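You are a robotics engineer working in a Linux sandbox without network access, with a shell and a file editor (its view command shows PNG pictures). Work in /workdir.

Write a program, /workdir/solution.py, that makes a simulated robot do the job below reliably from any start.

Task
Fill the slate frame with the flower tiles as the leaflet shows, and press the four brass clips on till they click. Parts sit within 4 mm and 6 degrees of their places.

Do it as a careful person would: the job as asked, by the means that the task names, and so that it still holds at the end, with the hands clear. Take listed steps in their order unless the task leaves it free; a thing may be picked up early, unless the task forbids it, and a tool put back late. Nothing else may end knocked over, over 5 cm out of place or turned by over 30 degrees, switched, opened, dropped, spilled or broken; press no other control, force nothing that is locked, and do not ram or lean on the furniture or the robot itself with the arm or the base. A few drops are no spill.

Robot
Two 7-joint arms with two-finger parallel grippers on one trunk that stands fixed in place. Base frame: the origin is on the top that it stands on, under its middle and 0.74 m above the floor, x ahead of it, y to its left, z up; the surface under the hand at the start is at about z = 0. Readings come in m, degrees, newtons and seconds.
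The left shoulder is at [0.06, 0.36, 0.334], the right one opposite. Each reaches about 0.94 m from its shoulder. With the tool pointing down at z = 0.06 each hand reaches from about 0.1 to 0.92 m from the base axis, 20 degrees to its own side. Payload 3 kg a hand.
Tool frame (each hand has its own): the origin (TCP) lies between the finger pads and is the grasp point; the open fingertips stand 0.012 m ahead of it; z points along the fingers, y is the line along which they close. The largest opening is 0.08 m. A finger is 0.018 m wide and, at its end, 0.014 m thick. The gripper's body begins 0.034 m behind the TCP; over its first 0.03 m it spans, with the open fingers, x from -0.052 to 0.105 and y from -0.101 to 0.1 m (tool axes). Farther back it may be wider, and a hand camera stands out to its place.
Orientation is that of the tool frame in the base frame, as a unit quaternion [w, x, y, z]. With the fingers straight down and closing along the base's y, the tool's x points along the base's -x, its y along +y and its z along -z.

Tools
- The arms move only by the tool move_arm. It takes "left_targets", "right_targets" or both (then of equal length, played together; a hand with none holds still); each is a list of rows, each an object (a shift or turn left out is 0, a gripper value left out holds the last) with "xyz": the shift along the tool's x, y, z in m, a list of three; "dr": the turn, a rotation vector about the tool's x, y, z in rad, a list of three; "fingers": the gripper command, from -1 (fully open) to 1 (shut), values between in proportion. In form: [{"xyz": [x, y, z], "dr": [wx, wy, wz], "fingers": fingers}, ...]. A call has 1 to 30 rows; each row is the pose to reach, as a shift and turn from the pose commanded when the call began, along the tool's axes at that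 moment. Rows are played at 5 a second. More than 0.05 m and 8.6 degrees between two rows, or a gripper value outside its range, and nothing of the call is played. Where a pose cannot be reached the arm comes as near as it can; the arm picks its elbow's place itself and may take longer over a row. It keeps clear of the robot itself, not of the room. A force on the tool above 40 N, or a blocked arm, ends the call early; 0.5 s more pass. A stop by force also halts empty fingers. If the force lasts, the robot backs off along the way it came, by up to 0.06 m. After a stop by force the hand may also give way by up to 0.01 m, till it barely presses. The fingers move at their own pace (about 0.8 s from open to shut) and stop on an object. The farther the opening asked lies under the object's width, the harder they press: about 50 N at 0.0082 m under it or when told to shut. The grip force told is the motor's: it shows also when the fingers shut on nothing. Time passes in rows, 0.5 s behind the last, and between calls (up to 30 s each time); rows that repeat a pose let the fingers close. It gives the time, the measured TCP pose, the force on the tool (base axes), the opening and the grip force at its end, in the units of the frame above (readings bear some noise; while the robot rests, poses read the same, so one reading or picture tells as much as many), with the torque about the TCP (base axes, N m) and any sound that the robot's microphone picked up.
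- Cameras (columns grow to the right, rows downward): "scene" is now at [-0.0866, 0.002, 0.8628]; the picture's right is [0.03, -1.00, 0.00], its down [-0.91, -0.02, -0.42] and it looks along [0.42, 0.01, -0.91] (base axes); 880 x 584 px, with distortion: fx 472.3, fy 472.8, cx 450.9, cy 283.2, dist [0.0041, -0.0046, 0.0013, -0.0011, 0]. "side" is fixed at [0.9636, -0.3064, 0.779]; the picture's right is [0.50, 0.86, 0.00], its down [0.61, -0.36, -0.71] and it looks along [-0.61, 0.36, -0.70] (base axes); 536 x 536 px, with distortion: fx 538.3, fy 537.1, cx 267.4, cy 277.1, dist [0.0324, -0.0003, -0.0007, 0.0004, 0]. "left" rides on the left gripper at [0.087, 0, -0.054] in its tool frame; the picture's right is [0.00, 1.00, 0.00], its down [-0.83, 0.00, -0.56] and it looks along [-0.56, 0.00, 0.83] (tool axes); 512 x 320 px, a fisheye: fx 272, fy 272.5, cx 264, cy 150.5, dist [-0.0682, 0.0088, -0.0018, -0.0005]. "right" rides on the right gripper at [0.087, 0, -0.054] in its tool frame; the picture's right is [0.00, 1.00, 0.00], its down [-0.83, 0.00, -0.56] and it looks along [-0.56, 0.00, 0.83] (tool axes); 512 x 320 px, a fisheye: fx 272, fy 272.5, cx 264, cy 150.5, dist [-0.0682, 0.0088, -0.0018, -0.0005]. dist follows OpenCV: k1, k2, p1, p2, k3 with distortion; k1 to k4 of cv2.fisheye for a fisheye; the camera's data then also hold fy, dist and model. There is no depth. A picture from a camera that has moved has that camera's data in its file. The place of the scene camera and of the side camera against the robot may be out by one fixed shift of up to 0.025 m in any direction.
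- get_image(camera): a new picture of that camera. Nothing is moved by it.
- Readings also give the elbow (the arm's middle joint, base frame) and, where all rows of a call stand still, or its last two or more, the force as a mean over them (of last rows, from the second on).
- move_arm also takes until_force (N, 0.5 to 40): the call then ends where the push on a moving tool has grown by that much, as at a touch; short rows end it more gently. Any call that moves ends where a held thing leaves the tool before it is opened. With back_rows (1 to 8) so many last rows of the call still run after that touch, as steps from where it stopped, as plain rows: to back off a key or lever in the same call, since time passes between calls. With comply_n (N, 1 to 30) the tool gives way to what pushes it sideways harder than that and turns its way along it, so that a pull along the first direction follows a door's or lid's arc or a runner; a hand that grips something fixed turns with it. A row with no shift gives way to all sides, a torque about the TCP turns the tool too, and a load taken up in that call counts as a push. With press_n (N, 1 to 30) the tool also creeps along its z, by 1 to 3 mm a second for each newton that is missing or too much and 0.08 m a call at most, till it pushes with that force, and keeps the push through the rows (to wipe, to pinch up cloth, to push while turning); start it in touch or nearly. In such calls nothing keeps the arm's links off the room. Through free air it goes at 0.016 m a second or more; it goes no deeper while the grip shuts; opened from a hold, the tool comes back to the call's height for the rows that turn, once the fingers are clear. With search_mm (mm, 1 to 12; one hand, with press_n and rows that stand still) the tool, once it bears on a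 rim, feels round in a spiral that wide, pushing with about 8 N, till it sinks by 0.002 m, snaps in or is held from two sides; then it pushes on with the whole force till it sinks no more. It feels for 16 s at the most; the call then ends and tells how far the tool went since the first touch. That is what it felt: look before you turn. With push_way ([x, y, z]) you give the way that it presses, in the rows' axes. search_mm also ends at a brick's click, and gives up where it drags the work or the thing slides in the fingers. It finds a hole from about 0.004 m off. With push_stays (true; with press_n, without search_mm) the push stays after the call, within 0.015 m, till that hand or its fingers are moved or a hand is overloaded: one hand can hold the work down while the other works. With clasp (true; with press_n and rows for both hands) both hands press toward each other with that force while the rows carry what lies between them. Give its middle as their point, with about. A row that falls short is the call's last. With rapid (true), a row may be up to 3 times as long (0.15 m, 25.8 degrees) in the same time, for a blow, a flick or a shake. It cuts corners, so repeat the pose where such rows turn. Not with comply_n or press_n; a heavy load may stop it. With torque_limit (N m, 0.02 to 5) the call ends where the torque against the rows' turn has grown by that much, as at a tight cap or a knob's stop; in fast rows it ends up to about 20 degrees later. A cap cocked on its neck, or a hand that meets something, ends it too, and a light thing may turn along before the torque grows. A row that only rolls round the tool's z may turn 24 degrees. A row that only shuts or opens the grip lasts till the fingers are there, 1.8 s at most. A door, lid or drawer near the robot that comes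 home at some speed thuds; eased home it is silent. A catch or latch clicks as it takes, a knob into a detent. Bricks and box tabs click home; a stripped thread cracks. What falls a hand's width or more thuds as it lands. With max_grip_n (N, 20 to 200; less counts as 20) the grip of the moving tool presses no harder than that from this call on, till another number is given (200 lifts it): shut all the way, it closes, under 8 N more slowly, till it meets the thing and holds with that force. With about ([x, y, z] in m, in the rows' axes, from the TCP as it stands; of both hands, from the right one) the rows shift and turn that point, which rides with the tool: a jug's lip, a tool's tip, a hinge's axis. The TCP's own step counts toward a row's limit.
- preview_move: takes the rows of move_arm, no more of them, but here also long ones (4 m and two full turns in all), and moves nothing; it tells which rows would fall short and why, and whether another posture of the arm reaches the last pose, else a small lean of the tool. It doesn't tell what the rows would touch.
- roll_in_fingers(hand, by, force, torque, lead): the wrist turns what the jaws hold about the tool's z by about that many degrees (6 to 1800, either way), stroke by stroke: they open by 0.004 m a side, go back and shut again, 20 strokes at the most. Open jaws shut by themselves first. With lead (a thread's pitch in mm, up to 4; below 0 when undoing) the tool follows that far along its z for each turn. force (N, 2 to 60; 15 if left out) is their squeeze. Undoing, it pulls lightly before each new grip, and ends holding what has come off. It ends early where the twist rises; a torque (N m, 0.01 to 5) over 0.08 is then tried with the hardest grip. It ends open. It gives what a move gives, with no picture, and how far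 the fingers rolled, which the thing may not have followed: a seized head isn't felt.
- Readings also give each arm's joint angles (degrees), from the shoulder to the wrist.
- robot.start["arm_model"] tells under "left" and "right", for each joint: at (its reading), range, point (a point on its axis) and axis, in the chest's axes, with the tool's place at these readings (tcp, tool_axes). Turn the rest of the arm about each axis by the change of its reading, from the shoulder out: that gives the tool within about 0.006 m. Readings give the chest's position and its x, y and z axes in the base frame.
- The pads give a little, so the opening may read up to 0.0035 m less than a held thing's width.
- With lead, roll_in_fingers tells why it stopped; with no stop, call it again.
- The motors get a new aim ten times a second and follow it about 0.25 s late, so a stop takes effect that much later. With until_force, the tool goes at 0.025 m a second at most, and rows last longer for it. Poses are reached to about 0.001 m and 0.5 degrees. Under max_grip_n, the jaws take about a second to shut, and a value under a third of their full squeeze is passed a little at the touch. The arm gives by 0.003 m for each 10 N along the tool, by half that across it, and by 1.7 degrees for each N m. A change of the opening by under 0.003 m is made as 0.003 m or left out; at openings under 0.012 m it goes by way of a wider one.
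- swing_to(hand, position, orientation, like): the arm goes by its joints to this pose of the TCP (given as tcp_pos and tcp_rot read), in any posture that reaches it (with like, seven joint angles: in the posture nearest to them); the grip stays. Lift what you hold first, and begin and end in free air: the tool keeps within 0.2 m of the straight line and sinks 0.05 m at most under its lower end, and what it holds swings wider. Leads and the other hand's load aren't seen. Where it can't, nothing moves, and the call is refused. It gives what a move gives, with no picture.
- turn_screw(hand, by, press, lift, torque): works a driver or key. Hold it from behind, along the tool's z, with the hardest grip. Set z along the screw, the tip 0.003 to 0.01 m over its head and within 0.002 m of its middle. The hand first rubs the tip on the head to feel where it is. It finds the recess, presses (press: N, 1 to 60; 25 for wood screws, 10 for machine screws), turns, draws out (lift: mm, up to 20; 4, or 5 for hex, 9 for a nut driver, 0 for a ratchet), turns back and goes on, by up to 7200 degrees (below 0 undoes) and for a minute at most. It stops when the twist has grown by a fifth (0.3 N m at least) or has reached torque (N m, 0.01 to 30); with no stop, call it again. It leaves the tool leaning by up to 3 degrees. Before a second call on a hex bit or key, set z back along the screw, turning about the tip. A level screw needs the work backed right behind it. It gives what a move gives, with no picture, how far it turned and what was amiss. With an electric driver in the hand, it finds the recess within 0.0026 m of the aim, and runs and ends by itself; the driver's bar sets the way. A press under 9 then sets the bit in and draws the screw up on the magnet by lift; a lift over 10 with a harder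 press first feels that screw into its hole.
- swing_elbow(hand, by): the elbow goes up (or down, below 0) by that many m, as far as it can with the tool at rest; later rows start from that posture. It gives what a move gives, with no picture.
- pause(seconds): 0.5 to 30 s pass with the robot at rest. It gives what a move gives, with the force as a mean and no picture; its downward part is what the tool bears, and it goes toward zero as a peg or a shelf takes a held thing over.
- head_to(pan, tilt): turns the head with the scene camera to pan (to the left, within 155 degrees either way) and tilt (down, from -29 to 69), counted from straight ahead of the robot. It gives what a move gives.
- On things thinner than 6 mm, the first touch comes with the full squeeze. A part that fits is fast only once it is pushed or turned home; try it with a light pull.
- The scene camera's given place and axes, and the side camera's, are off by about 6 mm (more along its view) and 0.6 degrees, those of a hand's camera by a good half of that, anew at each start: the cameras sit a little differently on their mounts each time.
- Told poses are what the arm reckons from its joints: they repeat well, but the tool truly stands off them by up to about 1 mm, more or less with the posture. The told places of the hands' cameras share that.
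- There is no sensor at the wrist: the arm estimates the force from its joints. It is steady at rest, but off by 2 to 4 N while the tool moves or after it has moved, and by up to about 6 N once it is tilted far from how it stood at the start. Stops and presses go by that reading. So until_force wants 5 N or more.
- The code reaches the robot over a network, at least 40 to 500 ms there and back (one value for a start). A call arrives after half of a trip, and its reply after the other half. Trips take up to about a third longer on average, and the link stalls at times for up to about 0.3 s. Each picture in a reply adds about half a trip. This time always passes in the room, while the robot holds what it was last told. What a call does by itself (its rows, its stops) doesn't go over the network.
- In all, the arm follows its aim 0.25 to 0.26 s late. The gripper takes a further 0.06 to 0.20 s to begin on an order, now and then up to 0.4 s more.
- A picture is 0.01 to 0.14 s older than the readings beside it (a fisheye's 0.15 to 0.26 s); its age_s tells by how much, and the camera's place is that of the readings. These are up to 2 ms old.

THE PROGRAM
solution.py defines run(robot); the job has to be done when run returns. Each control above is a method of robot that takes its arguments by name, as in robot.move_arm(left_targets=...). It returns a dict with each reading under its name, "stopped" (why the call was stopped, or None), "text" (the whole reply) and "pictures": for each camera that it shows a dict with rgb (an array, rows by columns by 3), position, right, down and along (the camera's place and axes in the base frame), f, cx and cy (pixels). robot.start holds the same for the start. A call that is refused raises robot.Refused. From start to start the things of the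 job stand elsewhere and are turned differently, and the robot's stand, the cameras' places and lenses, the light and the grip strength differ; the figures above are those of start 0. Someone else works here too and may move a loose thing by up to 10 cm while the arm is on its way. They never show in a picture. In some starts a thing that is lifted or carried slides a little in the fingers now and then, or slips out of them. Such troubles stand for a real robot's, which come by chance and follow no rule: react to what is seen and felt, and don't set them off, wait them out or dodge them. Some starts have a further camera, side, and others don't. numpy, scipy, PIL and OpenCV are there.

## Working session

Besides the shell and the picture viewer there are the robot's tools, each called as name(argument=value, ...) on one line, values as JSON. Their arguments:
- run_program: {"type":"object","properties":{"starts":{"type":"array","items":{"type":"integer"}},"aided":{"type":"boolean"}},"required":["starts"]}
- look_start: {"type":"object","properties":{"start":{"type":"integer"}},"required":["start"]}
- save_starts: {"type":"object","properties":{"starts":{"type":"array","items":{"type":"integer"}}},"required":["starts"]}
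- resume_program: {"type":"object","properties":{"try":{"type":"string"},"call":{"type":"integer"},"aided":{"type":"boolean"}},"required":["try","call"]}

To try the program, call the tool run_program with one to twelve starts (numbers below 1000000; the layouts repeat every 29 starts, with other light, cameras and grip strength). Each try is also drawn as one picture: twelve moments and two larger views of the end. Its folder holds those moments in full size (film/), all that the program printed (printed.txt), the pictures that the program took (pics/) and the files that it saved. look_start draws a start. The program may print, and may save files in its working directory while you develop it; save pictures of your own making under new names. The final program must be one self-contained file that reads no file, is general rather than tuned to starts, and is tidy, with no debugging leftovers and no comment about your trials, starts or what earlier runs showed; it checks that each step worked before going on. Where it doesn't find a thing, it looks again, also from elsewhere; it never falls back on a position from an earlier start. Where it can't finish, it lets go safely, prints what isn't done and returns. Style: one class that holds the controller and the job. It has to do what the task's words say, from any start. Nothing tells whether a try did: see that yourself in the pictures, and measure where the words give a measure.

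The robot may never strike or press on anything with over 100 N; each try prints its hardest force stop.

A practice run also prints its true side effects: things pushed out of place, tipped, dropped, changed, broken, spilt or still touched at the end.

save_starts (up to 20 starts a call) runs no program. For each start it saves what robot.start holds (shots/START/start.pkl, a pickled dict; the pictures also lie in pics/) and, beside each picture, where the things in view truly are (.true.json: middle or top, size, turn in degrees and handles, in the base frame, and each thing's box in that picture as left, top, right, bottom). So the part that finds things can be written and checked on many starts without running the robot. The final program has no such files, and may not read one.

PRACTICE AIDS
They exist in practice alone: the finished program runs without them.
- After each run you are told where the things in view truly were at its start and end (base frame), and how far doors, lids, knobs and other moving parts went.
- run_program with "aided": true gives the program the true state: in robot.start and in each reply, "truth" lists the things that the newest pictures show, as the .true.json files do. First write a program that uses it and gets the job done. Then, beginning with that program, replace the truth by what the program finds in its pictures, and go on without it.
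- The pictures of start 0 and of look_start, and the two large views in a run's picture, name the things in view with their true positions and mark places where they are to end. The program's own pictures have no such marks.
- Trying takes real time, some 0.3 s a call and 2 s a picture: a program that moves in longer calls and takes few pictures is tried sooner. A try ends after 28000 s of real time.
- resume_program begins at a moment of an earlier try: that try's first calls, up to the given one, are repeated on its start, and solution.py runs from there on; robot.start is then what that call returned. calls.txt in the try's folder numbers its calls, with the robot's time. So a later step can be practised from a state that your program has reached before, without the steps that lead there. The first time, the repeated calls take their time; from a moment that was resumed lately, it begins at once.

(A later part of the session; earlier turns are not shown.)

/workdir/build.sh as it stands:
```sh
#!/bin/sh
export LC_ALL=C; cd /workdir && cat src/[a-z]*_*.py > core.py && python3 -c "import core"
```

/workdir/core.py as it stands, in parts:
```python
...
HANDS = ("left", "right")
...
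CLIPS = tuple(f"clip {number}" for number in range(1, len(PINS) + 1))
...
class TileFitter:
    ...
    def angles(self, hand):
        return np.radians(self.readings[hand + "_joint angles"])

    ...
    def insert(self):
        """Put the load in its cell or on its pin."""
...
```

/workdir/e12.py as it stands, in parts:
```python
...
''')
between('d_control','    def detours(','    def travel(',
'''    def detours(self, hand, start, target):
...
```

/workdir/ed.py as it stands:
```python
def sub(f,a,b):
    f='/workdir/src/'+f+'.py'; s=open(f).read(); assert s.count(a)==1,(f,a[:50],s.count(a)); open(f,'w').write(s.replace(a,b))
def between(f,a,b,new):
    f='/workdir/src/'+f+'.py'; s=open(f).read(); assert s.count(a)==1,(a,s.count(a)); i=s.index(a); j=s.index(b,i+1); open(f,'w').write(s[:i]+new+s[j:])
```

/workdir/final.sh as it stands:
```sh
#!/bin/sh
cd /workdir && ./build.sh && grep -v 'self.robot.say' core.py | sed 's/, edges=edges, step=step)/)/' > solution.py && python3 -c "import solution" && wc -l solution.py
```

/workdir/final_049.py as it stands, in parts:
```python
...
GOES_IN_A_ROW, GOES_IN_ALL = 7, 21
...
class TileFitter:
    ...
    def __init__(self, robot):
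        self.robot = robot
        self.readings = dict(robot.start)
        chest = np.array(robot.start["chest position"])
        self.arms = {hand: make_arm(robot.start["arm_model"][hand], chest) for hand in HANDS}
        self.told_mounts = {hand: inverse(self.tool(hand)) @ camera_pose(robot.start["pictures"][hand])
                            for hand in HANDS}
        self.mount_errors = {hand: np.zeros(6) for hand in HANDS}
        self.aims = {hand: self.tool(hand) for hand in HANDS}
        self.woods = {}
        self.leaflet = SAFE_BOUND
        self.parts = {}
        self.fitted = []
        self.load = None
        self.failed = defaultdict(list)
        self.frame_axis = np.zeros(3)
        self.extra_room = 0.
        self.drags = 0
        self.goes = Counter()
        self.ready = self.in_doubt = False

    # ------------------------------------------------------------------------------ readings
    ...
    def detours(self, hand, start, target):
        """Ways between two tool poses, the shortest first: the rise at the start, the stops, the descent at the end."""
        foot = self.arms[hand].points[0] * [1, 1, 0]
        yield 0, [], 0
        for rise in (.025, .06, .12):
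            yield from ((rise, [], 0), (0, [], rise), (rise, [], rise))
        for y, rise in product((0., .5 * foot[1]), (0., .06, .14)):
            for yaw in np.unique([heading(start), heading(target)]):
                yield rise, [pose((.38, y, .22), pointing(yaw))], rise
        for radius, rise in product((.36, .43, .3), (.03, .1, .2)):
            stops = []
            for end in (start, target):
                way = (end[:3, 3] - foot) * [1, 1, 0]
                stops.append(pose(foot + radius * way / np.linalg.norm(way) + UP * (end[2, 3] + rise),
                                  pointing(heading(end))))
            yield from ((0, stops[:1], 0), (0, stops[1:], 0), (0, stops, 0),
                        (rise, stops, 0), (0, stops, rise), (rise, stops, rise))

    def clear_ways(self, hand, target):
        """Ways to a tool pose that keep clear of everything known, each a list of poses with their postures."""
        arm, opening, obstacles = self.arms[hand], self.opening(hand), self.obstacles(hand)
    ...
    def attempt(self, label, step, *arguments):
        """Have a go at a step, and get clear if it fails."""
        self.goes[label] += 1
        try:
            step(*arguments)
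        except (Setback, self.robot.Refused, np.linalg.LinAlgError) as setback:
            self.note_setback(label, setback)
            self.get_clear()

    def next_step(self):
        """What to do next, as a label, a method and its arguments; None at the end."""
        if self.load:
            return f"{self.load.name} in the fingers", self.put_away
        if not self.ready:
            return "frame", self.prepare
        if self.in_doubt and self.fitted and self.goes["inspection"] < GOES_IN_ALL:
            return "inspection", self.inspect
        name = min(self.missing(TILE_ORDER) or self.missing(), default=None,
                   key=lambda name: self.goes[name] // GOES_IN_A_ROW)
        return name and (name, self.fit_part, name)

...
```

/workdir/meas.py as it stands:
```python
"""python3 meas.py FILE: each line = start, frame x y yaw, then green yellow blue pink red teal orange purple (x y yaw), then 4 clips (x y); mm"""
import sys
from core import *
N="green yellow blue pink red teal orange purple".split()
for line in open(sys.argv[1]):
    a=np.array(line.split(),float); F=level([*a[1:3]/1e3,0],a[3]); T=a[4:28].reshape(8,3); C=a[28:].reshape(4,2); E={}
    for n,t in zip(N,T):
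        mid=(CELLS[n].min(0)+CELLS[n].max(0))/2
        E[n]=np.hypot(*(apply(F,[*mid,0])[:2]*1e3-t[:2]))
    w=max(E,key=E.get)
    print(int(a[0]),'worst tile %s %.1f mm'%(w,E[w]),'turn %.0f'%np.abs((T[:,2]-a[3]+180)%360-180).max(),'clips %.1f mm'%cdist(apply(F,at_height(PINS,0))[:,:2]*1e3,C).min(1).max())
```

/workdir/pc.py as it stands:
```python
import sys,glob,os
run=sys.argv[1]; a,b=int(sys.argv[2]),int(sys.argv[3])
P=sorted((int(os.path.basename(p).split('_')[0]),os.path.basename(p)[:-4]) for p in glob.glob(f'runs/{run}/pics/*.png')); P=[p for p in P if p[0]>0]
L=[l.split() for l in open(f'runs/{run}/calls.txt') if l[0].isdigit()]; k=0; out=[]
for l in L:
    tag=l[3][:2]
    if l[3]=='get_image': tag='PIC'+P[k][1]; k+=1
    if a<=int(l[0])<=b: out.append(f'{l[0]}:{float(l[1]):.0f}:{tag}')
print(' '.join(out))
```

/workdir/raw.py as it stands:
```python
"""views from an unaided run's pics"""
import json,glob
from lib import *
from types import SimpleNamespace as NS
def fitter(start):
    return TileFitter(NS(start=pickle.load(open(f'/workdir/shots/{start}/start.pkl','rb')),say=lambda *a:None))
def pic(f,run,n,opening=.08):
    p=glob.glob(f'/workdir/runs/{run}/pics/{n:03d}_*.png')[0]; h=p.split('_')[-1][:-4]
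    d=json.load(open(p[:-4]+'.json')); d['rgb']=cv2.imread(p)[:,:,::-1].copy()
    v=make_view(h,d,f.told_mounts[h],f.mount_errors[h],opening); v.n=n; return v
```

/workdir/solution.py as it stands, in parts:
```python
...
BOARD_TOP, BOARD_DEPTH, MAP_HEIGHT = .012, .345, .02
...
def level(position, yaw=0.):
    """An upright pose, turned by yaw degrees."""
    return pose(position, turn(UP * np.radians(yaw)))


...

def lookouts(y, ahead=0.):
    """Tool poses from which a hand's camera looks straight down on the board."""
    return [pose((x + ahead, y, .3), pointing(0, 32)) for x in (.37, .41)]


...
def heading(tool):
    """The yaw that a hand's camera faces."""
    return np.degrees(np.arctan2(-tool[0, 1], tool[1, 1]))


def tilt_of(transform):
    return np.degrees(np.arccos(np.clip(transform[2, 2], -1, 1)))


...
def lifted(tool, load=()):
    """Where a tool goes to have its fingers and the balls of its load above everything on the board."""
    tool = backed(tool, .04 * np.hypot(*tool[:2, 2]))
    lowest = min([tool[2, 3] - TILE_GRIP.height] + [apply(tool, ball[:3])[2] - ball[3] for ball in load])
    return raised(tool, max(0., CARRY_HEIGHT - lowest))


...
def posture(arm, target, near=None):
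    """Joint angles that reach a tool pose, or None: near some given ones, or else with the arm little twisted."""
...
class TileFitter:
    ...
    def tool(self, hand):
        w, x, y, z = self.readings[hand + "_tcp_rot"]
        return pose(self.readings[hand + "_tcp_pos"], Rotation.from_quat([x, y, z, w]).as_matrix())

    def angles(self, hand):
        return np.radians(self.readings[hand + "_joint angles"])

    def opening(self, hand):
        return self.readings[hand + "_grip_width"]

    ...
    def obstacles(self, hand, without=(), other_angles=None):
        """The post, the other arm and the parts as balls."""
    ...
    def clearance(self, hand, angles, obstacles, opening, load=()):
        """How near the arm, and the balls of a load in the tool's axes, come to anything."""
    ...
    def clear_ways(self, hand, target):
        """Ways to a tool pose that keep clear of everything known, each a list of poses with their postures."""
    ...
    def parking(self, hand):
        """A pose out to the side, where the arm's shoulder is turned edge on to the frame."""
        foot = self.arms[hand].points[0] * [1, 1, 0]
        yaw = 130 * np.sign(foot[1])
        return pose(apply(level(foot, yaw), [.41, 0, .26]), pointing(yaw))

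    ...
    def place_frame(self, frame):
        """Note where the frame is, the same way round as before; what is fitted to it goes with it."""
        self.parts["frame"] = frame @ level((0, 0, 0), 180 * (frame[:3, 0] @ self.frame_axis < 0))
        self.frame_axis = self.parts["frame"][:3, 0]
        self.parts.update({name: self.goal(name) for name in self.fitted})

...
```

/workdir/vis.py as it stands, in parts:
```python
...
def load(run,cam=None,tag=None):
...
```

run_program(starts=[147,148,149,150,151,152,153,154,155,156,157,166])

```text
start 147: the program ran to its end; ended at 784 s after 470 calls; force stops 0; side effects: none; picture: runs/049_start147/film.png
truly, at the start (base frame, m): slate frame middle [0.32, -0.07, 0.028], turned -90.0 degrees; green flower tile middle [0.18, -0.425, 0.021], turned 46.0 degrees; yellow flower tile middle [0.369, 0.125, 0.026], turned -125.0 degrees; blue flower tile middle [0.363, -0.274, 0.028], turned 0.0 degrees; pink flower tile middle [0.172, 0.246, 0.014], turned 94.0 degrees; red flower tile middle [0.218, -0.273, 0.026], turned 19.0 degrees; teal flower tile middle [0.431, 0.307, 0.028], turned -80.0 degrees; orange flower tile middle [0.167, -0.027, 0.014], turned -56.0 degrees; purple flower tile middle [0.42, -0.424, 0.028], turned -80.0 degrees; brass clip middle [0.467, 0.076, 0.02], turned 35.0 degrees; brass clip middle [0.489, -0.033, 0.02], turned 84.0 degrees; brass clip middle [0.454, -0.136, 0.02], turned -176.0 degrees; brass clip middle [0.456, 0.148, 0.02], turned 144.0 degrees; rubber stamp middle [0.848, -0.26, 0.179], turned -90.0 degrees; tile panel leaflet middle [0.652, -0.07, 0.133], turned -90.0 degrees; ink pad middle [0.888, -0.17, 0.147], turned 0.0 degrees
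truly, at the end (base frame, m): slate frame middle [0.32, -0.07, 0.028], turned -90.0 degrees; green flower tile middle [0.297, 0.011, 0.044], turned -90.0 degrees; yellow flower tile middle [0.296, -0.042, 0.042], turned -90.0 degrees; blue flower tile middle [0.296, -0.098, 0.044], turned -90.0 degrees; pink flower tile middle [0.296, -0.151, 0.042], turned -90.0 degrees; red flower tile middle [0.344, 0.011, 0.042], turned -90.0 degrees; teal flower tile middle [0.344, -0.041, 0.044], turned -90.0 degrees; orange flower tile middle [0.345, -0.097, 0.042], turned -90.0 degrees; purple flower tile middle [0.347, -0.15, 0.044], turned -90.0 degrees; brass clip middle [0.256, -0.014, 0.045], turned 50.0 degrees; brass clip middle [0.384, -0.014, 0.045], turned -170.0 degrees; brass clip middle [0.384, -0.126, 0.045], turned -145.0 degrees; brass clip middle [0.256, -0.126, 0.045], turned 101.0 degrees
red: it lies otherwise than was thought
All tiles and clips are fitted.

start 148: the program ran to its end; ended at 923 s after 573 calls; force stops 0; side effects: none; picture: runs/049_start148/film.png
truly, at the start (base frame, m): slate frame middle [0.32, -0.02, 0.028], turned -90.0 degrees; green flower tile middle [0.259, -0.389, 0.028], turned 22.0 degrees; yellow flower tile middle [0.369, 0.175, 0.026], turned -125.0 degrees; blue flower tile middle [0.363, -0.224, 0.028], turned 0.0 degrees; pink flower tile middle [0.239, 0.379, 0.026], turned 48.0 degrees; red flower tile middle [0.245, -0.211, 0.026], turned -142.0 degrees; teal flower tile middle [0.472, 0.266, 0.028], turned -11.0 degrees; orange flower tile middle [0.182, -0.026, 0.014], turned 79.0 degrees; purple flower tile middle [0.376, -0.427, 0.028], turned 164.0 degrees; brass clip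 middle [0.497, -0.234, 0.02], turned 174.0 degrees; brass clip middle [0.44, -0.016, 0.02], turned 151.0 degrees; brass clip middle [0.501, 0.108, 0.02], turned 176.0 degrees; brass clip middle [0.489, -0.175, 0.02], turned 34.0 degrees; tile panel leaflet middle [0.652, -0.02, 0.133], turned -90.0 degrees; rubber stamp middle [0.848, -0.21, 0.179], turned -90.0 degrees; panel ware board middle [0.375, -0.02, 0.006], turned -90.0 degrees
truly, at the end (base frame, m): slate frame middle [0.32, -0.02, 0.028], turned -90.0 degrees; green flower tile middle [0.297, 0.061, 0.044], turned -91.0 degrees; yellow flower tile middle [0.296, 0.006, 0.042], turned -91.0 degrees; blue flower tile middle [0.297, -0.049, 0.044], turned -90.0 degrees; pink flower tile middle [0.297, -0.101, 0.042], turned -90.0 degrees; red flower tile middle [0.344, 0.061, 0.042], turned -90.0 degrees; teal flower tile middle [0.344, 0.008, 0.044], turned -90.0 degrees; orange flower tile middle [0.345, -0.047, 0.042], turned -90.0 degrees; purple flower tile middle [0.347, -0.101, 0.044], turned -90.0 degrees; brass clip middle [0.256, -0.076, 0.045], turned -169.0 degrees; brass clip middle [0.384, 0.036, 0.045], turned 151.0 degrees; brass clip middle [0.256, 0.036, 0.045], turned -5.0 degrees; brass clip middle [0.384, -0.076, 0.045], turned -26.0 degrees
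teal: it slipped out of the fingers
teal: it lies otherwise than was thought
teal: it lies otherwise than was thought
purple: it lies otherwise than was thought
yellow: it can't be made out in the fingers
All tiles and clips are fitted.

start 149: the program ran to its end; ended at 1084 s after 527 calls; force stops 0; side effects: none; picture: runs/049_start149/film.png
truly, at the start (base frame, m): slate frame middle [0.307, -0.082, 0.028], turned -90.0 degrees; green flower tile middle [0.219, -0.425, 0.028], turned 90.0 degrees; yellow flower tile middle [0.356, 0.112, 0.026], turned -125.0 degrees; blue flower tile middle [0.35, -0.287, 0.028], turned 0.0 degrees; pink flower tile middle [0.233, 0.279, 0.026], turned 73.0 degrees; red flower tile middle [0.207, -0.28, 0.026], turned 39.0 degrees; teal flower tile middle [0.367, 0.279, 0.028], turned 100.0 degrees; orange flower tile middle [0.201, 0.15, 0.026], turned -102.0 degrees; purple flower tile middle [0.392, -0.475, 0.028], turned 139.0 degrees; brass clip middle [0.449, 0.112, 0.02], turned 57.0 degrees; brass clip middle [0.468, -0.228, 0.02], turned -99.0 degrees; brass clip middle [0.462, 0.057, 0.02], turned -28.0 degrees; brass clip middle [0.443, -0.278, 0.02], turned -77.0 degrees; tile panel leaflet middle [0.651, -0.035, 0.133], turned -88.0 degrees; panel ware board middle [0.362, -0.083, 0.006], turned -90.0 degrees; rubber stamp middle [0.848, -0.26, 0.179], turned -90.0 degrees
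truly, at the end (base frame, m): slate frame middle [0.307, -0.083, 0.028], turned -90.0 degrees; green flower tile middle [0.283, -0.002, 0.044], turned -90.0 degrees; yellow flower tile middle [0.283, -0.055, 0.042], turned -90.0 degrees; blue flower tile middle [0.284, -0.11, 0.044], turned -90.0 degrees; pink flower tile middle [0.283, -0.163, 0.042], turned -91.0 degrees; red flower tile middle [0.331, -0.002, 0.042], turned -90.0 degrees; teal flower tile middle [0.331, -0.055, 0.044], turned -90.0 degrees; orange flower tile middle [0.331, -0.11, 0.042], turned -90.0 degrees; purple flower tile middle [0.334, -0.164, 0.044], turned -90.0 degrees; brass clip middle [0.243, -0.027, 0.045], turned 175.0 degrees; brass clip middle [0.371, -0.139, 0.045], turned -143.0 degrees; brass clip middle [0.371, -0.027, 0.045], turned 17.0 degrees; brass clip middle [0.243, -0.139, 0.045], turned -17.0 degrees
green: it lies otherwise than was thought
green: it slipped out of the fingers
inspection: no clear way was found
inspection: no clear way was found
inspection: no clear way was found
inspection: no clear way was found
inspection: no clear way was found
inspection: no clear way was found
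inspection: no clear way was found
inspection: no clear way was found
inspection: no clear way was found
inspection: no clear way was found
inspection: no clear way was found
inspection: no clear way was found
inspection: no clear way was found
inspection: no clear way was found
inspection: no clear way was found
inspection: no clear way was found
inspection: no clear way was found
inspection: no clear way was found
inspection: no clear way was found
inspection: no clear way was found
All tiles and clips are fitted.

start 150: the program ran to its end; ended at 937 s after 526 calls; force stops 0; side effects: none; picture: runs/049_start150/film.png
truly, at the start (base frame, m): slate frame middle [0.302, -0.068, 0.028], turned -92.0 degrees; green flower tile middle [0.216, -0.42, 0.028], turned 52.0 degrees; yellow flower tile middle [0.479, 0.073, 0.026], turned -21.0 degrees; blue flower tile middle [0.34, -0.273, 0.028], turned -2.0 degrees; pink flower tile middle [0.236, 0.326, 0.026], turned 125.0 degrees; red flower tile middle [0.237, -0.274, 0.026], turned -112.0 degrees; teal flower tile middle [0.368, 0.197, 0.028], turned 164.0 degrees; orange flower tile middle [0.208, 0.154, 0.026], turned 132.0 degrees; purple flower tile middle [0.379, -0.425, 0.028], turned -36.0 degrees; brass clip middle [0.464, -0.222, 0.02], turned 9.0 degrees; brass clip middle [0.454, -0.154, 0.02], turned 51.0 degrees; brass clip middle [0.469, -0.031, 0.02], turned -35.0 degrees; brass clip middle [0.475, -0.282, 0.02], turned 142.0 degrees; tile panel leaflet middle [0.658, -0.074, 0.133], turned -89.0 degrees; rubber stamp middle [0.848, -0.26, 0.179], turned -90.0 degrees; ink pad middle [0.888, -0.17, 0.147], turned 0.0 degrees
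truly, at the end (base frame, m): slate frame middle [0.302, -0.068, 0.028], turned -92.0 degrees; green flower tile middle [0.281, 0.014, 0.044], turned -91.0 degrees; yellow flower tile middle [0.279, -0.039, 0.042], turned -91.0 degrees; blue flower tile middle [0.277, -0.094, 0.044], turned -92.0 degrees; pink flower tile middle [0.277, -0.146, 0.042], turned -92.0 degrees; red flower tile middle [0.328, 0.013, 0.042], turned -92.0 degrees; teal flower tile middle [0.327, -0.04, 0.044], turned -92.0 degrees; orange flower tile middle [0.325, -0.095, 0.042], turned -92.0 degrees; purple flower tile middle [0.327, -0.15, 0.044], turned -92.0 degrees; brass clip middle [0.237, -0.122, 0.045], turned 106.0 degrees; brass clip middle [0.364, -0.125, 0.045], turned -104.0 degrees; brass clip middle [0.368, -0.014, 0.045], turned -72.0 degrees; brass clip middle [0.24, -0.01, 0.045], turned 100.0 degrees
orange: it isn't in its place
blue: it slipped out of the fingers
All tiles and clips are fitted.

start 151: the program ran to its end; ended at 1071 s after 575 calls; force stops 0; side effects: none; picture: runs/049_start151/film.png
truly, at the start (base frame, m): slate frame middle [0.296, -0.16, 0.027], turned -180.0 degrees; green flower tile middle [0.178, -0.515, 0.021], turned -151.0 degrees; yellow flower tile middle [0.468, 0.037, 0.026], turned -167.0 degrees; blue flower tile middle [0.433, -0.368, 0.028], turned -179.0 degrees; pink flower tile middle [0.226, 0.218, 0.026], turned -11.0 degrees; red flower tile middle [0.261, -0.378, 0.026], turned -110.0 degrees; teal flower tile middle [0.46, 0.164, 0.028], turned -151.0 degrees; orange flower tile middle [0.169, 0.075, 0.014], turned 91.0 degrees; purple flower tile middle [0.417, -0.541, 0.028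], turned -91.0 degrees; brass clip middle [0.517, -0.088, 0.02], turned 139.0 degrees; brass clip middle [0.46, -0.286, 0.02], turned -19.0 degrees; brass clip middle [0.331, 0.041, 0.02], turned -122.0 degrees; brass clip middle [0.502, -0.341, 0.02], turned -72.0 degrees; tile panel leaflet middle [0.657, -0.159, 0.133], turned -90.0 degrees; rubber stamp middle [0.848, -0.36, 0.179], turned -90.0 degrees; panel ware board middle [0.375, -0.17, 0.006], turned -90.0 degrees
truly, at the end (base frame, m): slate frame middle [0.296, -0.16, 0.027], turned -180.0 degrees; green flower tile middle [0.377, -0.137, 0.044], turned -180.0 degrees; yellow flower tile middle [0.324, -0.136, 0.042], turned -180.0 degrees; blue flower tile middle [0.268, -0.136, 0.042], turned -179.0 degrees; pink flower tile middle [0.216, -0.136, 0.04], turned -180.0 degrees; red flower tile middle [0.377, -0.184, 0.042], turned -180.0 degrees; teal flower tile middle [0.324, -0.185, 0.043], turned 180.0 degrees; orange flower tile middle [0.268, -0.185, 0.041], turned -180.0 degrees; purple flower tile middle [0.217, -0.188, 0.042], turned -180.0 degrees; brass clip middle [0.24, -0.096, 0.043], turned 48.0 degrees; brass clip middle [0.352, -0.224, 0.044], turned 116.0 degrees; brass clip middle [0.352, -0.096, 0.044], turned 89.0 degrees; brass clip middle [0.24, -0.224, 0.043], turned 155.0 degrees
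All tiles and clips are fitted.

start 152: the program ran to its end; ended at 1118 s after 588 calls; force stops 0; side effects: none; picture: runs/049_start152/film.png
truly, at the start (base frame, m): slate frame middle [0.311, 0.117, 0.028], turned -91.0 degrees; green flower tile middle [0.201, -0.217, 0.028], turned 145.0 degrees; yellow flower tile middle [0.363, 0.311, 0.026], turned -126.0 degrees; blue flower tile middle [0.455, -0.036, 0.028], turned -117.0 degrees; pink flower tile middle [0.289, 0.439, 0.026], turned 26.0 degrees; red flower tile middle [0.159, -0.051, 0.019], turned -125.0 degrees; teal flower tile middle [0.435, 0.446, 0.028], turned -45.0 degrees; orange flower tile middle [0.224, 0.343, 0.026], turned 172.0 degrees; purple flower tile middle [0.383, -0.272, 0.028], turned 131.0 degrees; brass clip middle [0.496, 0.112, 0.02], turned -82.0 degrees; brass clip middle [0.431, 0.081, 0.02], turned -139.0 degrees; brass clip middle [0.504, 0.305, 0.02], turned -35.0 degrees; brass clip middle [0.502, 0.178, 0.02], turned -39.0 degrees; rubber stamp middle [0.848, -0.06, 0.179], turned -90.0 degrees; tile panel leaflet middle [0.657, 0.15, 0.133], turned -90.0 degrees; ink pad middle [0.888, 0.03, 0.147], turned 0.0 degrees
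truly, at the end (base frame, m): slate frame middle [0.311, 0.117, 0.028], turned -91.0 degrees; green flower tile middle [0.288, 0.198, 0.044], turned -91.0 degrees; yellow flower tile middle [0.287, 0.145, 0.042], turned -91.0 degrees; blue flower tile middle [0.288, 0.089, 0.044], turned -91.0 degrees; pink flower tile middle [0.285, 0.036, 0.042], turned -91.0 degrees; red flower tile middle [0.335, 0.197, 0.042], turned -91.0 degrees; teal flower tile middle [0.336, 0.145, 0.044], turned -91.0 degrees; orange flower tile middle [0.335, 0.09, 0.042], turned -91.0 degrees; purple flower tile middle [0.338, 0.035, 0.044], turned -91.0 degrees; brass clip middle [0.247, 0.062, 0.045], turned -80.0 degrees; brass clip middle [0.374, 0.06, 0.045], turned -138.0 degrees; brass clip middle [0.248, 0.174, 0.045], turned 130.0 degrees; brass clip middle [0.376, 0.172, 0.045], turned -41.0 degrees
truly, parts that move: photo booth lamp switch turns from -7 (shut) to 7 (open) degrees: -7 at the start, -7 to -7 on the way, -7 at the end; photo booth scan key slides from 0 (shut) to 4 (open) mm: -0 at the start, -0 to -0 on the way, -0 at the end
teal: it has tipped in the fingers
green: it lies otherwise than was thought
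pink: it lies otherwise than was thought
All tiles and clips are fitted.

start 153: the program ran to its end; ended at 1155 s after 662 calls; force stops 0; side effects: none; picture: runs/049_start153/film.png
truly, at the start (base frame, m): slate frame middle [0.263, -0.201, 0.027], turned 167.0 degrees; green flower tile middle [0.256, -0.528, 0.028], turned 141.0 degrees; yellow flower tile middle [0.369, 0.025, 0.026], turned -125.0 degrees; blue flower tile middle [0.363, -0.374, 0.028], turned 0.0 degrees; pink flower tile middle [0.219, 0.22, 0.026], turned 43.0 degrees; red flower tile middle [0.195, -0.364, 0.023], turned 62.0 degrees; teal flower tile middle [0.416, 0.186, 0.028], turned -157.0 degrees; orange flower tile middle [0.202, 0.073, 0.025], turned -72.0 degrees; purple flower tile middle [0.4, -0.551, 0.028], turned 150.0 degrees; brass clip middle [0.521, -0.302, 0.02], turned -166.0 degrees; brass clip middle [0.489, -0.071, 0.02], turned 132.0 degrees; brass clip middle [0.464, -0.374, 0.02], turned -175.0 degrees; brass clip middle [0.472, -0.194, 0.02], turned -30.0 degrees; tile panel leaflet middle [0.658, -0.117, 0.133], turned -91.0 degrees; panel ware board middle [0.375, -0.17, 0.006], turned -90.0 degrees; ink pad middle [0.888, -0.27, 0.147], turned 0.0 degrees
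truly, at the end (base frame, m): slate frame middle [0.283, -0.18, 0.027], turned 161.0 degrees; green flower tile middle [0.367, -0.183, 0.044], turned 161.0 degrees; yellow flower tile middle [0.317, -0.166, 0.042], turned 161.0 degrees; blue flower tile middle [0.266, -0.149, 0.043], turned 161.0 degrees; pink flower tile middle [0.217, -0.132, 0.04], turned 161.0 degrees; red flower tile middle [0.351, -0.228, 0.042], turned 161.0 degrees; teal flower tile middle [0.301, -0.212, 0.043], turned 162.0 degrees; orange flower tile middle [0.248, -0.194, 0.041], turned 161.0 degrees; purple flower tile middle [0.198, -0.179, 0.042], turned 161.0 degrees; brass clip middle [0.209, -0.223, 0.043], turned 11.0 degrees; brass clip middle [0.251, -0.102, 0.043], turned 24.0 degrees; brass clip middle [0.315, -0.259, 0.044], turned -133.0 degrees; brass clip middle [0.357, -0.138, 0.045], turned 86.0 degrees
All tiles and clips are fitted.

start 154: the program ran to its end; ended at 942 s after 516 calls; force stops 0; side effects: none; picture: runs/049_start154/film.png
truly, at the start (base frame, m): slate frame middle [0.314, -0.077, 0.028], turned -90.0 degrees; green flower tile middle [0.182, -0.453, 0.022], turned -159.0 degrees; yellow flower tile middle [0.363, 0.117, 0.026], turned -125.0 degrees; blue flower tile middle [0.451, -0.281, 0.028], turned 74.0 degrees; pink flower tile middle [0.221, 0.315, 0.026], turned 149.0 degrees; red flower tile middle [0.2, -0.295, 0.026], turned -176.0 degrees; teal flower tile middle [0.361, 0.256, 0.028], turned -56.0 degrees; orange flower tile middle [0.216, 0.121, 0.026], turned -123.0 degrees; purple flower tile middle [0.385, -0.478, 0.028], turned 24.0 degrees; brass clip middle [0.464, 0.089, 0.02], turned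 169.0 degrees; brass clip middle [0.45, 0.143, 0.02], turned 61.0 degrees; brass clip middle [0.491, 0.036, 0.02], turned 169.0 degrees; brass clip middle [0.493, -0.029, 0.02], turned -9.0 degrees; tile panel leaflet middle [0.651, -0.088, 0.133], turned -91.0 degrees; rubber stamp middle [0.848, -0.26, 0.179], turned -90.0 degrees; ink pad middle [0.888, -0.17, 0.147], turned 0.0 degrees
truly, at the end (base frame, m): slate frame middle [0.314, -0.077, 0.028], turned -90.0 degrees; green flower tile middle [0.29, 0.004, 0.044], turned -90.0 degrees; yellow flower tile middle [0.289, -0.049, 0.042], turned -90.0 degrees; blue flower tile middle [0.289, -0.106, 0.044], turned -90.0 degrees; pink flower tile middle [0.289, -0.158, 0.042], turned -90.0 degrees; red flower tile middle [0.337, 0.002, 0.042], turned -90.0 degrees; teal flower tile middle [0.338, -0.05, 0.044], turned -90.0 degrees; orange flower tile middle [0.338, -0.106, 0.042], turned -90.0 degrees; purple flower tile middle [0.34, -0.159, 0.044], turned -90.0 degrees; brass clip middle [0.25, -0.021, 0.045], turned 34.0 degrees; brass clip middle [0.249, -0.133, 0.045], turned 1.0 degrees; brass clip middle [0.377, -0.133, 0.045], turned -176.0 degrees; brass clip middle [0.378, -0.021, 0.045], turned 169.0 degrees
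teal: it lies otherwise than was thought
red: it slipped out of the fingers
blue: it didn't go in
All tiles and clips are fitted.

start 155: the program ran to its end; ended at 1349 s after 703 calls; force stops 0; side effects: none; picture: runs/049_start155/film.png
truly, at the start (base frame, m): slate frame middle [0.229, -0.145, 0.027], turned 174.0 degrees; green flower tile middle [0.23, -0.445, 0.028], turned -47.0 degrees; yellow flower tile middle [0.478, 0.063, 0.026], turned -76.0 degrees; blue flower tile middle [0.363, -0.324, 0.028], turned 0.0 degrees; pink flower tile middle [0.222, 0.273, 0.026], turned 43.0 degrees; red flower tile middle [0.186, -0.306, 0.021], turned 141.0 degrees; teal flower tile middle [0.41, 0.221, 0.028], turned 101.0 degrees; orange flower tile middle [0.216, 0.055, 0.026], turned -86.0 degrees; purple flower tile middle [0.434, -0.477, 0.028], turned 11.0 degrees; brass clip middle [0.526, -0.031, 0.02], turned 91.0 degrees; brass clip middle [0.515, -0.256, 0.02], turned -97.0 degrees; brass clip middle [0.437, -0.072, 0.02], turned -44.0 degrees; brass clip middle [0.522, -0.162, 0.02], turned -155.0 degrees; tile panel leaflet middle [0.652, -0.12, 0.133], turned -90.0 degrees; panel ware board middle [0.375, -0.12, 0.006], turned -90.0 degrees; ink pad middle [0.888, -0.22, 0.147], turned 0.0 degrees
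truly, at the end (base frame, m): slate frame middle [0.27, -0.092, 0.027], turned 162.0 degrees; green flower tile middle [0.354, -0.094, 0.044], turned 162.0 degrees; yellow flower tile middle [0.304, -0.077, 0.042], turned 162.0 degrees; blue flower tile middle [0.251, -0.06, 0.042], turned 162.0 degrees; pink flower tile middle [0.201, -0.044, 0.04], turned 162.0 degrees; red flower tile middle [0.339, -0.138, 0.042], turned 163.0 degrees; teal flower tile middle [0.288, -0.123, 0.043], turned 163.0 degrees; orange flower tile middle [0.235, -0.106, 0.041], turned 163.0 degrees; purple flower tile middle [0.184, -0.093, 0.042], turned 162.0 degrees; brass clip middle [0.236, -0.014, 0.043], turned -11.0 degrees; brass clip middle [0.197, -0.136, 0.043], turned -116.0 degrees; brass clip middle [0.342, -0.047, 0.045], turned 66.0 degrees; brass clip middle [0.304, -0.17, 0.044], turned 91.0 degrees
orange: it slipped out of the fingers
orange: it has tipped in the fingers
yellow: it slipped out of the fingers
All tiles and clips are fitted.

start 156: the program ran to its end; ended at 763 s after 461 calls; force stops 0; side effects: none; picture: runs/049_start156/film.png
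truly, at the start (base frame, m): slate frame middle [0.32, -0.07, 0.028], turned -90.0 degrees; green flower tile middle [0.227, -0.394, 0.028], turned -79.0 degrees; yellow flower tile middle [0.369, 0.125, 0.026], turned -125.0 degrees; blue flower tile middle [0.434, -0.269, 0.028], turned -179.0 degrees; pink flower tile middle [0.2, 0.24, 0.024], turned -127.0 degrees; red flower tile middle [0.261, -0.278, 0.026], turned -110.0 degrees; teal flower tile middle [0.378, 0.322, 0.028], turned -73.0 degrees; orange flower tile middle [0.192, 0.127, 0.022], turned 107.0 degrees; purple flower tile middle [0.41, -0.443, 0.028], turned 43.0 degrees; brass clip middle [0.45, 0.13, 0.02], turned 138.0 degrees; brass clip middle [0.512, -0.129, 0.02], turned -5.0 degrees; brass clip middle [0.52, 0.064, 0.02], turned 177.0 degrees; brass clip middle [0.454, 0.077, 0.02], turned -110.0 degrees; tile panel leaflet middle [0.652, -0.07, 0.133], turned -90.0 degrees; panel ware board middle [0.375, -0.07, 0.006], turned -90.0 degrees; rubber stamp middle [0.848, -0.26, 0.179], turned -90.0 degrees
truly, at the end (base frame, m): slate frame middle [0.32, -0.07, 0.028], turned -90.0 degrees; green flower tile middle [0.297, 0.01, 0.044], turned -90.0 degrees; yellow flower tile middle [0.296, -0.043, 0.042], turned -90.0 degrees; blue flower tile middle [0.297, -0.098, 0.044], turned -90.0 degrees; pink flower tile middle [0.296, -0.149, 0.042], turned -90.0 degrees; red flower tile middle [0.344, 0.011, 0.042], turned -90.0 degrees; teal flower tile middle [0.344, -0.043, 0.044], turned -90.0 degrees; orange flower tile middle [0.345, -0.098, 0.042], turned -90.0 degrees; purple flower tile middle [0.348, -0.152, 0.044], turned -90.0 degrees; brass clip middle [0.256, -0.014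, 0.045], turned 93.0 degrees; brass clip middle [0.384, -0.126, 0.045], turned -96.0 degrees; brass clip middle [0.256, -0.126, 0.045], turned -3.0 degrees; brass clip middle [0.384, -0.014, 0.045], turned -5.0 degrees
All tiles and clips are fitted.

start 157: the program ran to its end; ended at 1061 s after 560 calls; force stops 0; side effects: none; picture: runs/049_start157/film.png
truly, at the start (base frame, m): slate frame middle [0.32, -0.12, 0.028], turned -90.0 degrees; green flower tile middle [0.242, -0.446, 0.028], turned 51.0 degrees; yellow flower tile middle [0.49, 0.07, 0.026], turned -153.0 degrees; blue flower tile middle [0.468, -0.305, 0.028], turned -22.0 degrees; pink flower tile middle [0.258, 0.232, 0.026], turned -135.0 degrees; red flower tile middle [0.168, -0.148, 0.014], turned 163.0 degrees; teal flower tile middle [0.456, 0.222, 0.028], turned 47.0 degrees; orange flower tile middle [0.177, 0.028, 0.021], turned -52.0 degrees; purple flower tile middle [0.39, -0.467, 0.028], turned 52.0 degrees; brass clip middle [0.409, 0.074, 0.02], turned 2.0 degrees; brass clip middle [0.37, -0.338, 0.02], turned -164.0 degrees; brass clip middle [0.325, 0.092, 0.02], turned -78.0 degrees; brass clip middle [0.495, -0.205, 0.02], turned 132.0 degrees; tile panel leaflet middle [0.656, -0.083, 0.133], turned -89.0 degrees; rubber stamp middle [0.848, -0.31, 0.179], turned -90.0 degrees; panel ware board middle [0.375, -0.12, 0.006], turned -90.0 degrees
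truly, at the end (base frame, m): slate frame middle [0.32, -0.12, 0.028], turned -90.0 degrees; green flower tile middle [0.297, -0.04, 0.044], turned -91.0 degrees; yellow flower tile middle [0.297, -0.093, 0.042], turned -90.0 degrees; blue flower tile middle [0.296, -0.149, 0.044], turned -89.0 degrees; pink flower tile middle [0.296, -0.201, 0.042], turned -89.0 degrees; red flower tile middle [0.344, -0.039, 0.042], turned -90.0 degrees; teal flower tile middle [0.344, -0.092, 0.044], turned -90.0 degrees; orange flower tile middle [0.345, -0.147, 0.042], turned -90.0 degrees; purple flower tile middle [0.348, -0.201, 0.044], turned -90.0 degrees; brass clip middle [0.384, -0.064, 0.045], turned 92.0 degrees; brass clip middle [0.256, -0.176, 0.045], turned -29.0 degrees; brass clip middle [0.256, -0.064, 0.045], turned 43.0 degrees; brass clip middle [0.384, -0.176, 0.045], turned -153.0 degrees
orange: it has tipped in the fingers
green: it slipped out of the fingers
All tiles and clips are fitted.

start 166: the program ran to its end; ended at 1130 s after 587 calls; force stops 0; side effects: none; picture: runs/049_start166/film.png
truly, at the start (base frame, m): slate frame middle [0.21, -0.138, 0.027], turned 3.0 degrees; green flower tile middle [0.262, -0.483, 0.028], turned 39.0 degrees; yellow flower tile middle [0.355, 0.04, 0.026], turned -126.0 degrees; blue flower tile middle [0.457, -0.167, 0.028], turned -133.0 degrees; pink flower tile middle [0.244, 0.208, 0.026], turned -170.0 degrees; red flower tile middle [0.225, -0.367, 0.026], turned 102.0 degrees; teal flower tile middle [0.376, 0.247, 0.028], turned 75.0 degrees; orange flower tile middle [0.162, 0.017, 0.019], turned -1.0 degrees; purple flower tile middle [0.457, -0.4, 0.028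], turned -18.0 degrees; brass clip middle [0.493, -0.056, 0.02], turned -125.0 degrees; brass clip middle [0.476, 0.027, 0.02], turned -113.0 degrees; brass clip middle [0.494, -0.249, 0.02], turned 60.0 degrees; brass clip middle [0.438, -0.277, 0.02], turned -91.0 degrees; tile panel leaflet middle [0.652, -0.138, 0.133], turned -90.0 degrees; panel ware board middle [0.356, -0.155, 0.006], turned -91.0 degrees
truly, at the end (base frame, m): slate frame middle [0.276, -0.171, 0.027], turned 18.0 degrees; green flower tile middle [0.207, -0.219, 0.042], turned 18.0 degrees; yellow flower tile middle [0.258, -0.202, 0.041], turned 19.0 degrees; blue flower tile middle [0.31, -0.185, 0.043], turned 18.0 degrees; pink flower tile middle [0.359, -0.169, 0.042], turned 18.0 degrees; red flower tile middle [0.193, -0.173, 0.04], turned 18.0 degrees; teal flower tile middle [0.243, -0.156, 0.042], turned 19.0 degrees; orange flower tile middle [0.296, -0.138, 0.042], turned 18.0 degrees; purple flower tile middle [0.344, -0.119, 0.044], turned 18.0 degrees; brass clip middle [0.309, -0.092, 0.044], turned 150.0 degrees; brass clip middle [0.202, -0.128, 0.043], turned 147.0 degrees; brass clip middle [0.243, -0.249, 0.043], turned -116.0 degrees; brass clip middle [0.349, -0.214, 0.045], turned 78.0 degrees
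All tiles and clips are fitted.
```

```bash
cd /workdir && cat > m049.txt <<'EOF'
147 320 -70 -90 297 11 -90 296 -42 -90 296 -98 -90 296 -151 -90 344 11 -90 344 -41 -90 345 -97 -90 347 -150 -90 256 -14 384 -14 384 -126 256 -126
148 320 -20 -90 297 61 -91 296 6 -91 297 -49 -90 297 -101 -90 344 61 -90 344 8 -90 345 -47 -90 347 -101 -90 256 -76 384 36 256 36 384 -76
149 307 -83 -90 283 -2 -90 283 -55 -90 284 -110 -90 283 -163 -91 331 -2 -90 331 -55 -90 331 -110 -90 334 -164 -90 243 -27 371 -139 371 -27 243 -139
150 302 -68 -92 281 14 -91 279 -39 -91 277 -94 -92 277 -146 -92 328 13 -92 327 -40 -92 325 -95 -92 327 -150 -92 237 -122 364 -125 368 -14 240 -10
151 296 -160 -180 377 -137 -180 324 -136 -180 268 -136 -179 216 -136 -180 377 -184 -180 324 -185 180 268 -185 -180 217 -188 -180 240 -96 352 -224 352 -96 240 -224
152 311 117 -91 288 198 -91 287 145 -91 288 89 -91 285 36 -91 335 197 -91 336 145 -91 335 90 -91 338 35 -91 247 62 374 60 248 174 376 172
153 283 -180 161 367 -183 161 317 -166 161 266 -149 161 217 -132 161 351 -228 161 301 -212 162 248 -194 161 198 -179 161 209 -223 251 -102 315 -259 357 -138
154 314 -77 -90 290 4 -90 289 -49 -90 289 -106 -90 289 -158 -90 337 2 -90 338 -50 -90 338 -106 -90 340 -159 -90 250 -21 249 -133 377 -133 378 -21
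155 270 -92 162 354 -94 162 304 -77 162 251 -60 162 201 -44 162 339 -138 163 288 -123 163 235 -106 163 184 -93 162 236 -14 197 -136 342 -47 304 -170
156 320 -70 -90 297 10 -90 296 -43 -90 297 -98 -90 296 -149 -90 344 11 -90 344 -43 -90 345 -98 -90 348 -152 -90 256 -14 384 -126 256 -126 384 -14
157 320 -120 -90 297 -40 -91 297 -93 -90 296 -149 -89 296 -201 -89 344 -39 -90 344 -92 -90 345 -147 -90 348 -201 -90 384 -64 256 -176 256 -64 384 -176
166 276 -171 18 207 -219 18 258 -202 19 310 -185 18 359 -169 18 193 -173 18 243 -156 19 296 -138 18 344 -119 18 309 -92 202 -128 243 -249 349 -214
EOF
python3 meas.py m049.txt | awk '{printf "%s:%s/%s/%s ",$1,$5,$8,$10}'; echo
python3 pc.py 049_start149 1 2000 | tr ' ' '\n' | awk -F: '{if($2-p>40) print prev, "->", $0; p=$2; prev=$0}' | head -5; ls runs/049_start149/film | tr '\n' ' '
```

```text
147:1.8/0/0.0 148:1.8/1/0.0 149:2.1/1/0.0 150:2.8/1/1.2 151:2.2/1/0.0 152:2.0/0/1.0 153:2.5/1/0.8 154:1.8/0/1.0 155:1.4/1/1.8 156:1.6/0/0.0 157:1.8/1/0.0 166:1.5/1/1.1 
00_0s.png 01_36s.png 02_78s.png 03_120s.png 04_186s.png 05_262s.png 06_364s.png 07_506s.png 08_707s.png 09_831s.png 10_973s.png 11_1084s.png 
```

```bash
cd /workdir && awk 'NR>1{if($4=="move_arm"){c++} else {if(c>14) print "run of",c,"moves ending at call",$1,$2; c=0}}' runs/049_start149/calls.txt; n=$(awk 'NR>1{if($4=="move_arm"){c++} else {if(c>14) print $1-c; c=0}}' runs/049_start149/calls.txt | head -1); python3 pc.py 049_start149 $((n-22)) $((n+42)) | sed 's/:mo / /g'
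```

```text
run of 24 moves ending at call 270 567.8
224:467:sw 225:468:PIC265_right 226:471:sw 227:471:PIC267_right 228:476:sw 229:480:sw 230:481:pr 231:483 232:488:sw 233:490:sw 234:493:sw 235:496:sw 236:498:sw 237:500:sw 238:501:pr 239:503 240:504:PIC285_left 241:506 242:507:PIC288_left 243:509 244:511 245:512:PIC291_left 246:515 247:517 248:518 249:520 250:522 251:524 252:527 253:529 254:531 255:534 256:536 257:538 258:540 259:542 260:545 261:547 262:549 263:552 264:554 265:556 266:558 267:561 268:563 269:565 270:568:sw 271:570:sw 272:571:PIC320_left 273:573:sw 274:574:PIC322_left 275:577:sw 276:581:sw 277:583 278:586:sw 279:589:sw 280:589:PIC328_right 281:592:sw 282:592:PIC330_right 283:601:sw 284:604:sw 285:605:pr 286:608 287:612:sw 288:615:sw
```

save_starts(starts=[149])

```text
shots/149: start.pkl, pics/000_scene.true.json, pics/000_right.true.json, pics/000_left.true.json, pics/000_side.true.json
```

```bash
cd /workdir; cat > k9.py <<'EOF'
from raw import *
f=fitter(149); R='049_start149'; v=pic(f,R,291); T=lifted(v.tool); print(v.tool[:3,3],heading(T),180-tilt_of(T),T[:3,3])
f.leaflet=level((.651-.092,0,0)); f.parts['frame']=level((.307,-.083,BOARD_TOP),-90); f.frame_axis=f.parts['frame'][:3,0]
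f.fitted=['teal','red','purple','orange','yellow']; f.place_frame(f.parts['frame'])
f.parts.update(blue=level((.35,-.287,.012),0),pink=level((.233,.279,.012),73))
def put(h,T,q=None):
    q=posture(f.arms[h],T,q); x,y,z,w=Rotation.from_matrix(T[:3,:3]).as_quat()
    f.readings.update({h+'_tcp_pos':T[:3,3],h+'_tcp_rot':[w,x,y,z],h+'_joint angles':np.degrees(q),h+'_grip_width':0.}); f.aims[h]=T; return q
put('right',f.parking('right'))
for label,q in (('plain',None),('kept',posture(f.arms['left'],v.tool))):
    for up in (.02,.04):
        q1=put('left',lifted(v.tool,[(0,0,up,.03)]),q)
        print(label,up,np.degrees(q1).round(),'room %.3f'%f.clearance('left',q1,f.obstacles('left'),0.),'park',any(f.clear_ways('left',f.parking('left'))),'lookouts',[any(f.clear_ways('left',t)) for y in (.39,.13) for t in lookouts(y)])
EOF
python3 k9.py
```

```text
[ 0.29 -0.44  0.04] -107.02942012092534 12.105250827323403 [ 0.29 -0.43  0.1 ]
plain 0.02 [ 71.  64.   4.  51.   4.  55. -37.] room 0.005 park True lookouts [True, True, True, True]
plain 0.04 [ 71.  63.   4.  51.   4.  57. -37.] room -0.009 park True lookouts [True, True, True, True]
kept 0.02 [ 71.  64.   4.  51.   4.  55. -37.] room 0.005 park True lookouts [True, True, True, True]
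kept 0.04 [ 70.  63.   4.  51.   4.  57. -37.] room -0.009 park True lookouts [True, True, True, True]
```

```bash
cd /workdir && cat > solution.py <<'EOF'
import pickle
def run(robot):
    pickle.dump({k:v for k,v in robot.start.items() if k.startswith(('left_','right_'))},open('/workdir/r149.pkl','wb'))
    print(robot.start['left_joint angles'],robot.start['left_tcp_pos'],robot.start['left_grip_width'],robot.start['right_joint angles'])
EOF
```

```text
(no output)
```

resume_program(try="049_start149", call=250)

```text
start 149: the program ran to its end; ended at 520 s after 0 calls; force stops 0; side effects: none; picture: runs/051_start149/film.png
truly, at the start (base frame, m): slate frame middle [0.307, -0.082, 0.028], turned -90.0 degrees; green flower tile middle [0.219, -0.425, 0.028], turned 90.0 degrees; yellow flower tile middle [0.356, 0.112, 0.026], turned -125.0 degrees; blue flower tile middle [0.35, -0.287, 0.028], turned 0.0 degrees; pink flower tile middle [0.233, 0.279, 0.026], turned 73.0 degrees; red flower tile middle [0.207, -0.28, 0.026], turned 39.0 degrees; teal flower tile middle [0.367, 0.279, 0.028], turned 100.0 degrees; orange flower tile middle [0.201, 0.15, 0.026], turned -102.0 degrees; purple flower tile middle [0.392, -0.475, 0.028], turned 139.0 degrees; brass clip middle [0.449, 0.112, 0.02], turned 57.0 degrees; brass clip middle [0.468, -0.228, 0.02], turned -99.0 degrees; brass clip middle [0.462, 0.057, 0.02], turned -28.0 degrees; brass clip middle [0.443, -0.278, 0.02], turned -77.0 degrees; tile panel leaflet middle [0.651, -0.035, 0.133], turned -88.0 degrees; panel ware board middle [0.362, -0.083, 0.006], turned -90.0 degrees; rubber stamp middle [0.848, -0.26, 0.179], turned -90.0 degrees
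truly, at the end (base frame, m): slate frame middle [0.307, -0.082, 0.028], turned -90.0 degrees; green flower tile middle [0.287, -0.431, 0.028], turned 90.0 degrees; yellow flower tile middle [0.283, -0.057, 0.042], turned -90.0 degrees; blue flower tile middle [0.35, -0.287, 0.028], turned 0.0 degrees; pink flower tile middle [0.233, 0.279, 0.026], turned 73.0 degrees; red flower tile middle [0.33, -0.002, 0.042], turned -90.0 degrees; teal flower tile middle [0.331, -0.055, 0.044], turned -90.0 degrees; orange flower tile middle [0.331, -0.111, 0.042], turned -90.0 degrees; purple flower tile middle [0.333, -0.164, 0.044], turned -90.0 degrees; brass clip middle [0.449, 0.112, 0.02], turned 57.0 degrees; brass clip middle [0.468, -0.228, 0.02], turned -99.0 degrees; brass clip middle [0.462, 0.057, 0.02], turned -28.0 degrees; brass clip middle [0.443, -0.278, 0.02], turned -77.0 degrees; panel ware board middle [0.362, -0.083, 0.006], turned -90.0 degrees
[54.7, 68.3, 35.2, 52.8, -29.9, 56.7, -25.0] [0.2902, -0.428, 0.1178] 0.0 [-125.3, -18.1, -4.7, 149.5, -1.9, 48.8, 1.3]
```

```bash
cd /workdir && cp final_049.py solution.py && ls -la r149.pkl
```

```text
-rw-r--r-- 1 agent agent 891 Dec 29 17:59 r149.pkl
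```

```bash
cd /workdir && cmp solution.py final_049.py && echo "solution = final_049"; cat > k10.py <<'EOF'
from raw import *
import core
def state():
    f=fitter(149); f.readings.update(pickle.load(open('r149.pkl','rb'))); f.aims={h:f.tool(h) for h in HANDS}
    f.leaflet=level((.651-.092,0,0)); f.parts['frame']=level((.307,-.083,BOARD_TOP),-90); f.frame_axis=f.parts['frame'][:3,0]
    f.fitted=['teal','red','purple','orange','yellow']; f.place_frame(f.parts['frame'])
    f.parts.update(blue=level((.35,-.287,.012),0),pink=level((.233,.279,.012),73))
    for n,p in zip(CLIPS,((.449,.112),(.468,-.228),(.462,.057),(.443,-.278))): f.parts[n]=level((*p,.012))
    return f
if __name__=='__main__':
    for foot in (.559,.55,.54):
        f=state(); f.leaflet=level((foot,0,0)); q=f.angles('left')
        print(foot,'room %.4f'%f.clearance('left',q,f.obstacles('left'),0.),'park',sum(1 for _ in f.clear_ways('left',f.parking('left'))),'lookouts',[sum(1 for _ in islice(f.clear_ways('left',t),3)) for y in (.39,.13) for t in lookouts(y)])
    print(np.degrees(posture(f.arms['left'],f.parking('left'))).round())
EOF
python3 k10.py; python3 - <<'EOF'
import sys; sys.path.insert(0,'/workdir')
from raw import *
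f=fitter(149); print([pic(f,'049_start149',n).tool[:3,3].round(2).tolist() for n in (320,322)])
EOF
```

```text
solution = final_049
0.559 room 0.0066 park 0 lookouts [3, 3, 0, 3]
0.55 room 0.0066 park 0 lookouts [3, 3, 0, 3]
0.54 room 0.0066 park 0 lookouts [3, 3, 0, 3]
[-130.  -18.   -0.  150.    0.   48.   -0.]
[[0.37, 0.39, 0.3], [0.37, 0.13, 0.3]]
```

```bash
cd /workdir && cp -r src src_049 && python3 - <<'EOF'
from ed import *
sub('d_control','''                        (rise, stops, 0), (0, stops, rise), (rise, stops, rise))
''','''                        (rise, stops, 0), (0, stops, rise), (rise, stops, rise))
        for y, rise in product((foot[1], foot[1] / 3), (0., .06)):
            yield from ((rise, [stop], rise) for stop in lookouts(y))
''')
sub('d_control','''        self.goes = Counter()
''','''        self.goes = Counter()
        self.history = []
''')
sub('f_job','''        self.goes[label] += 1
''','''        self.goes[label] += 1
        self.history.append(label)
''')
sub('f_job','''        if self.in_doubt and self.fitted and self.goes["inspection"] < GOES_IN_ALL:
''','''        may_inspect = self.goes["inspection"] < GOES_IN_ALL and self.history[-2:] != ["inspection"] * 2
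        if self.in_doubt and self.fitted and may_inspect:
''')
EOF
./build.sh && python3 k10.py | head -3
export OMP_NUM_THREADS=1; (timeout 540 python3 fake.py 0 15 > f0.txt 2>&1 & timeout 540 python3 fake.py 15 29 > f1.txt 2>&1; wait); cat f0.txt f1.txt | grep -c OK; cat f0.txt f1.txt | grep -v OK | cut -c1-150 | head
```

```text
0.559 room 0.0066 park 6 lookouts [3, 3, 3, 3]
0.55 room 0.0066 park 4 lookouts [3, 3, 3, 3]
0.54 room 0.0066 park 4 lookouts [3, 3, 3, 3]
29
```

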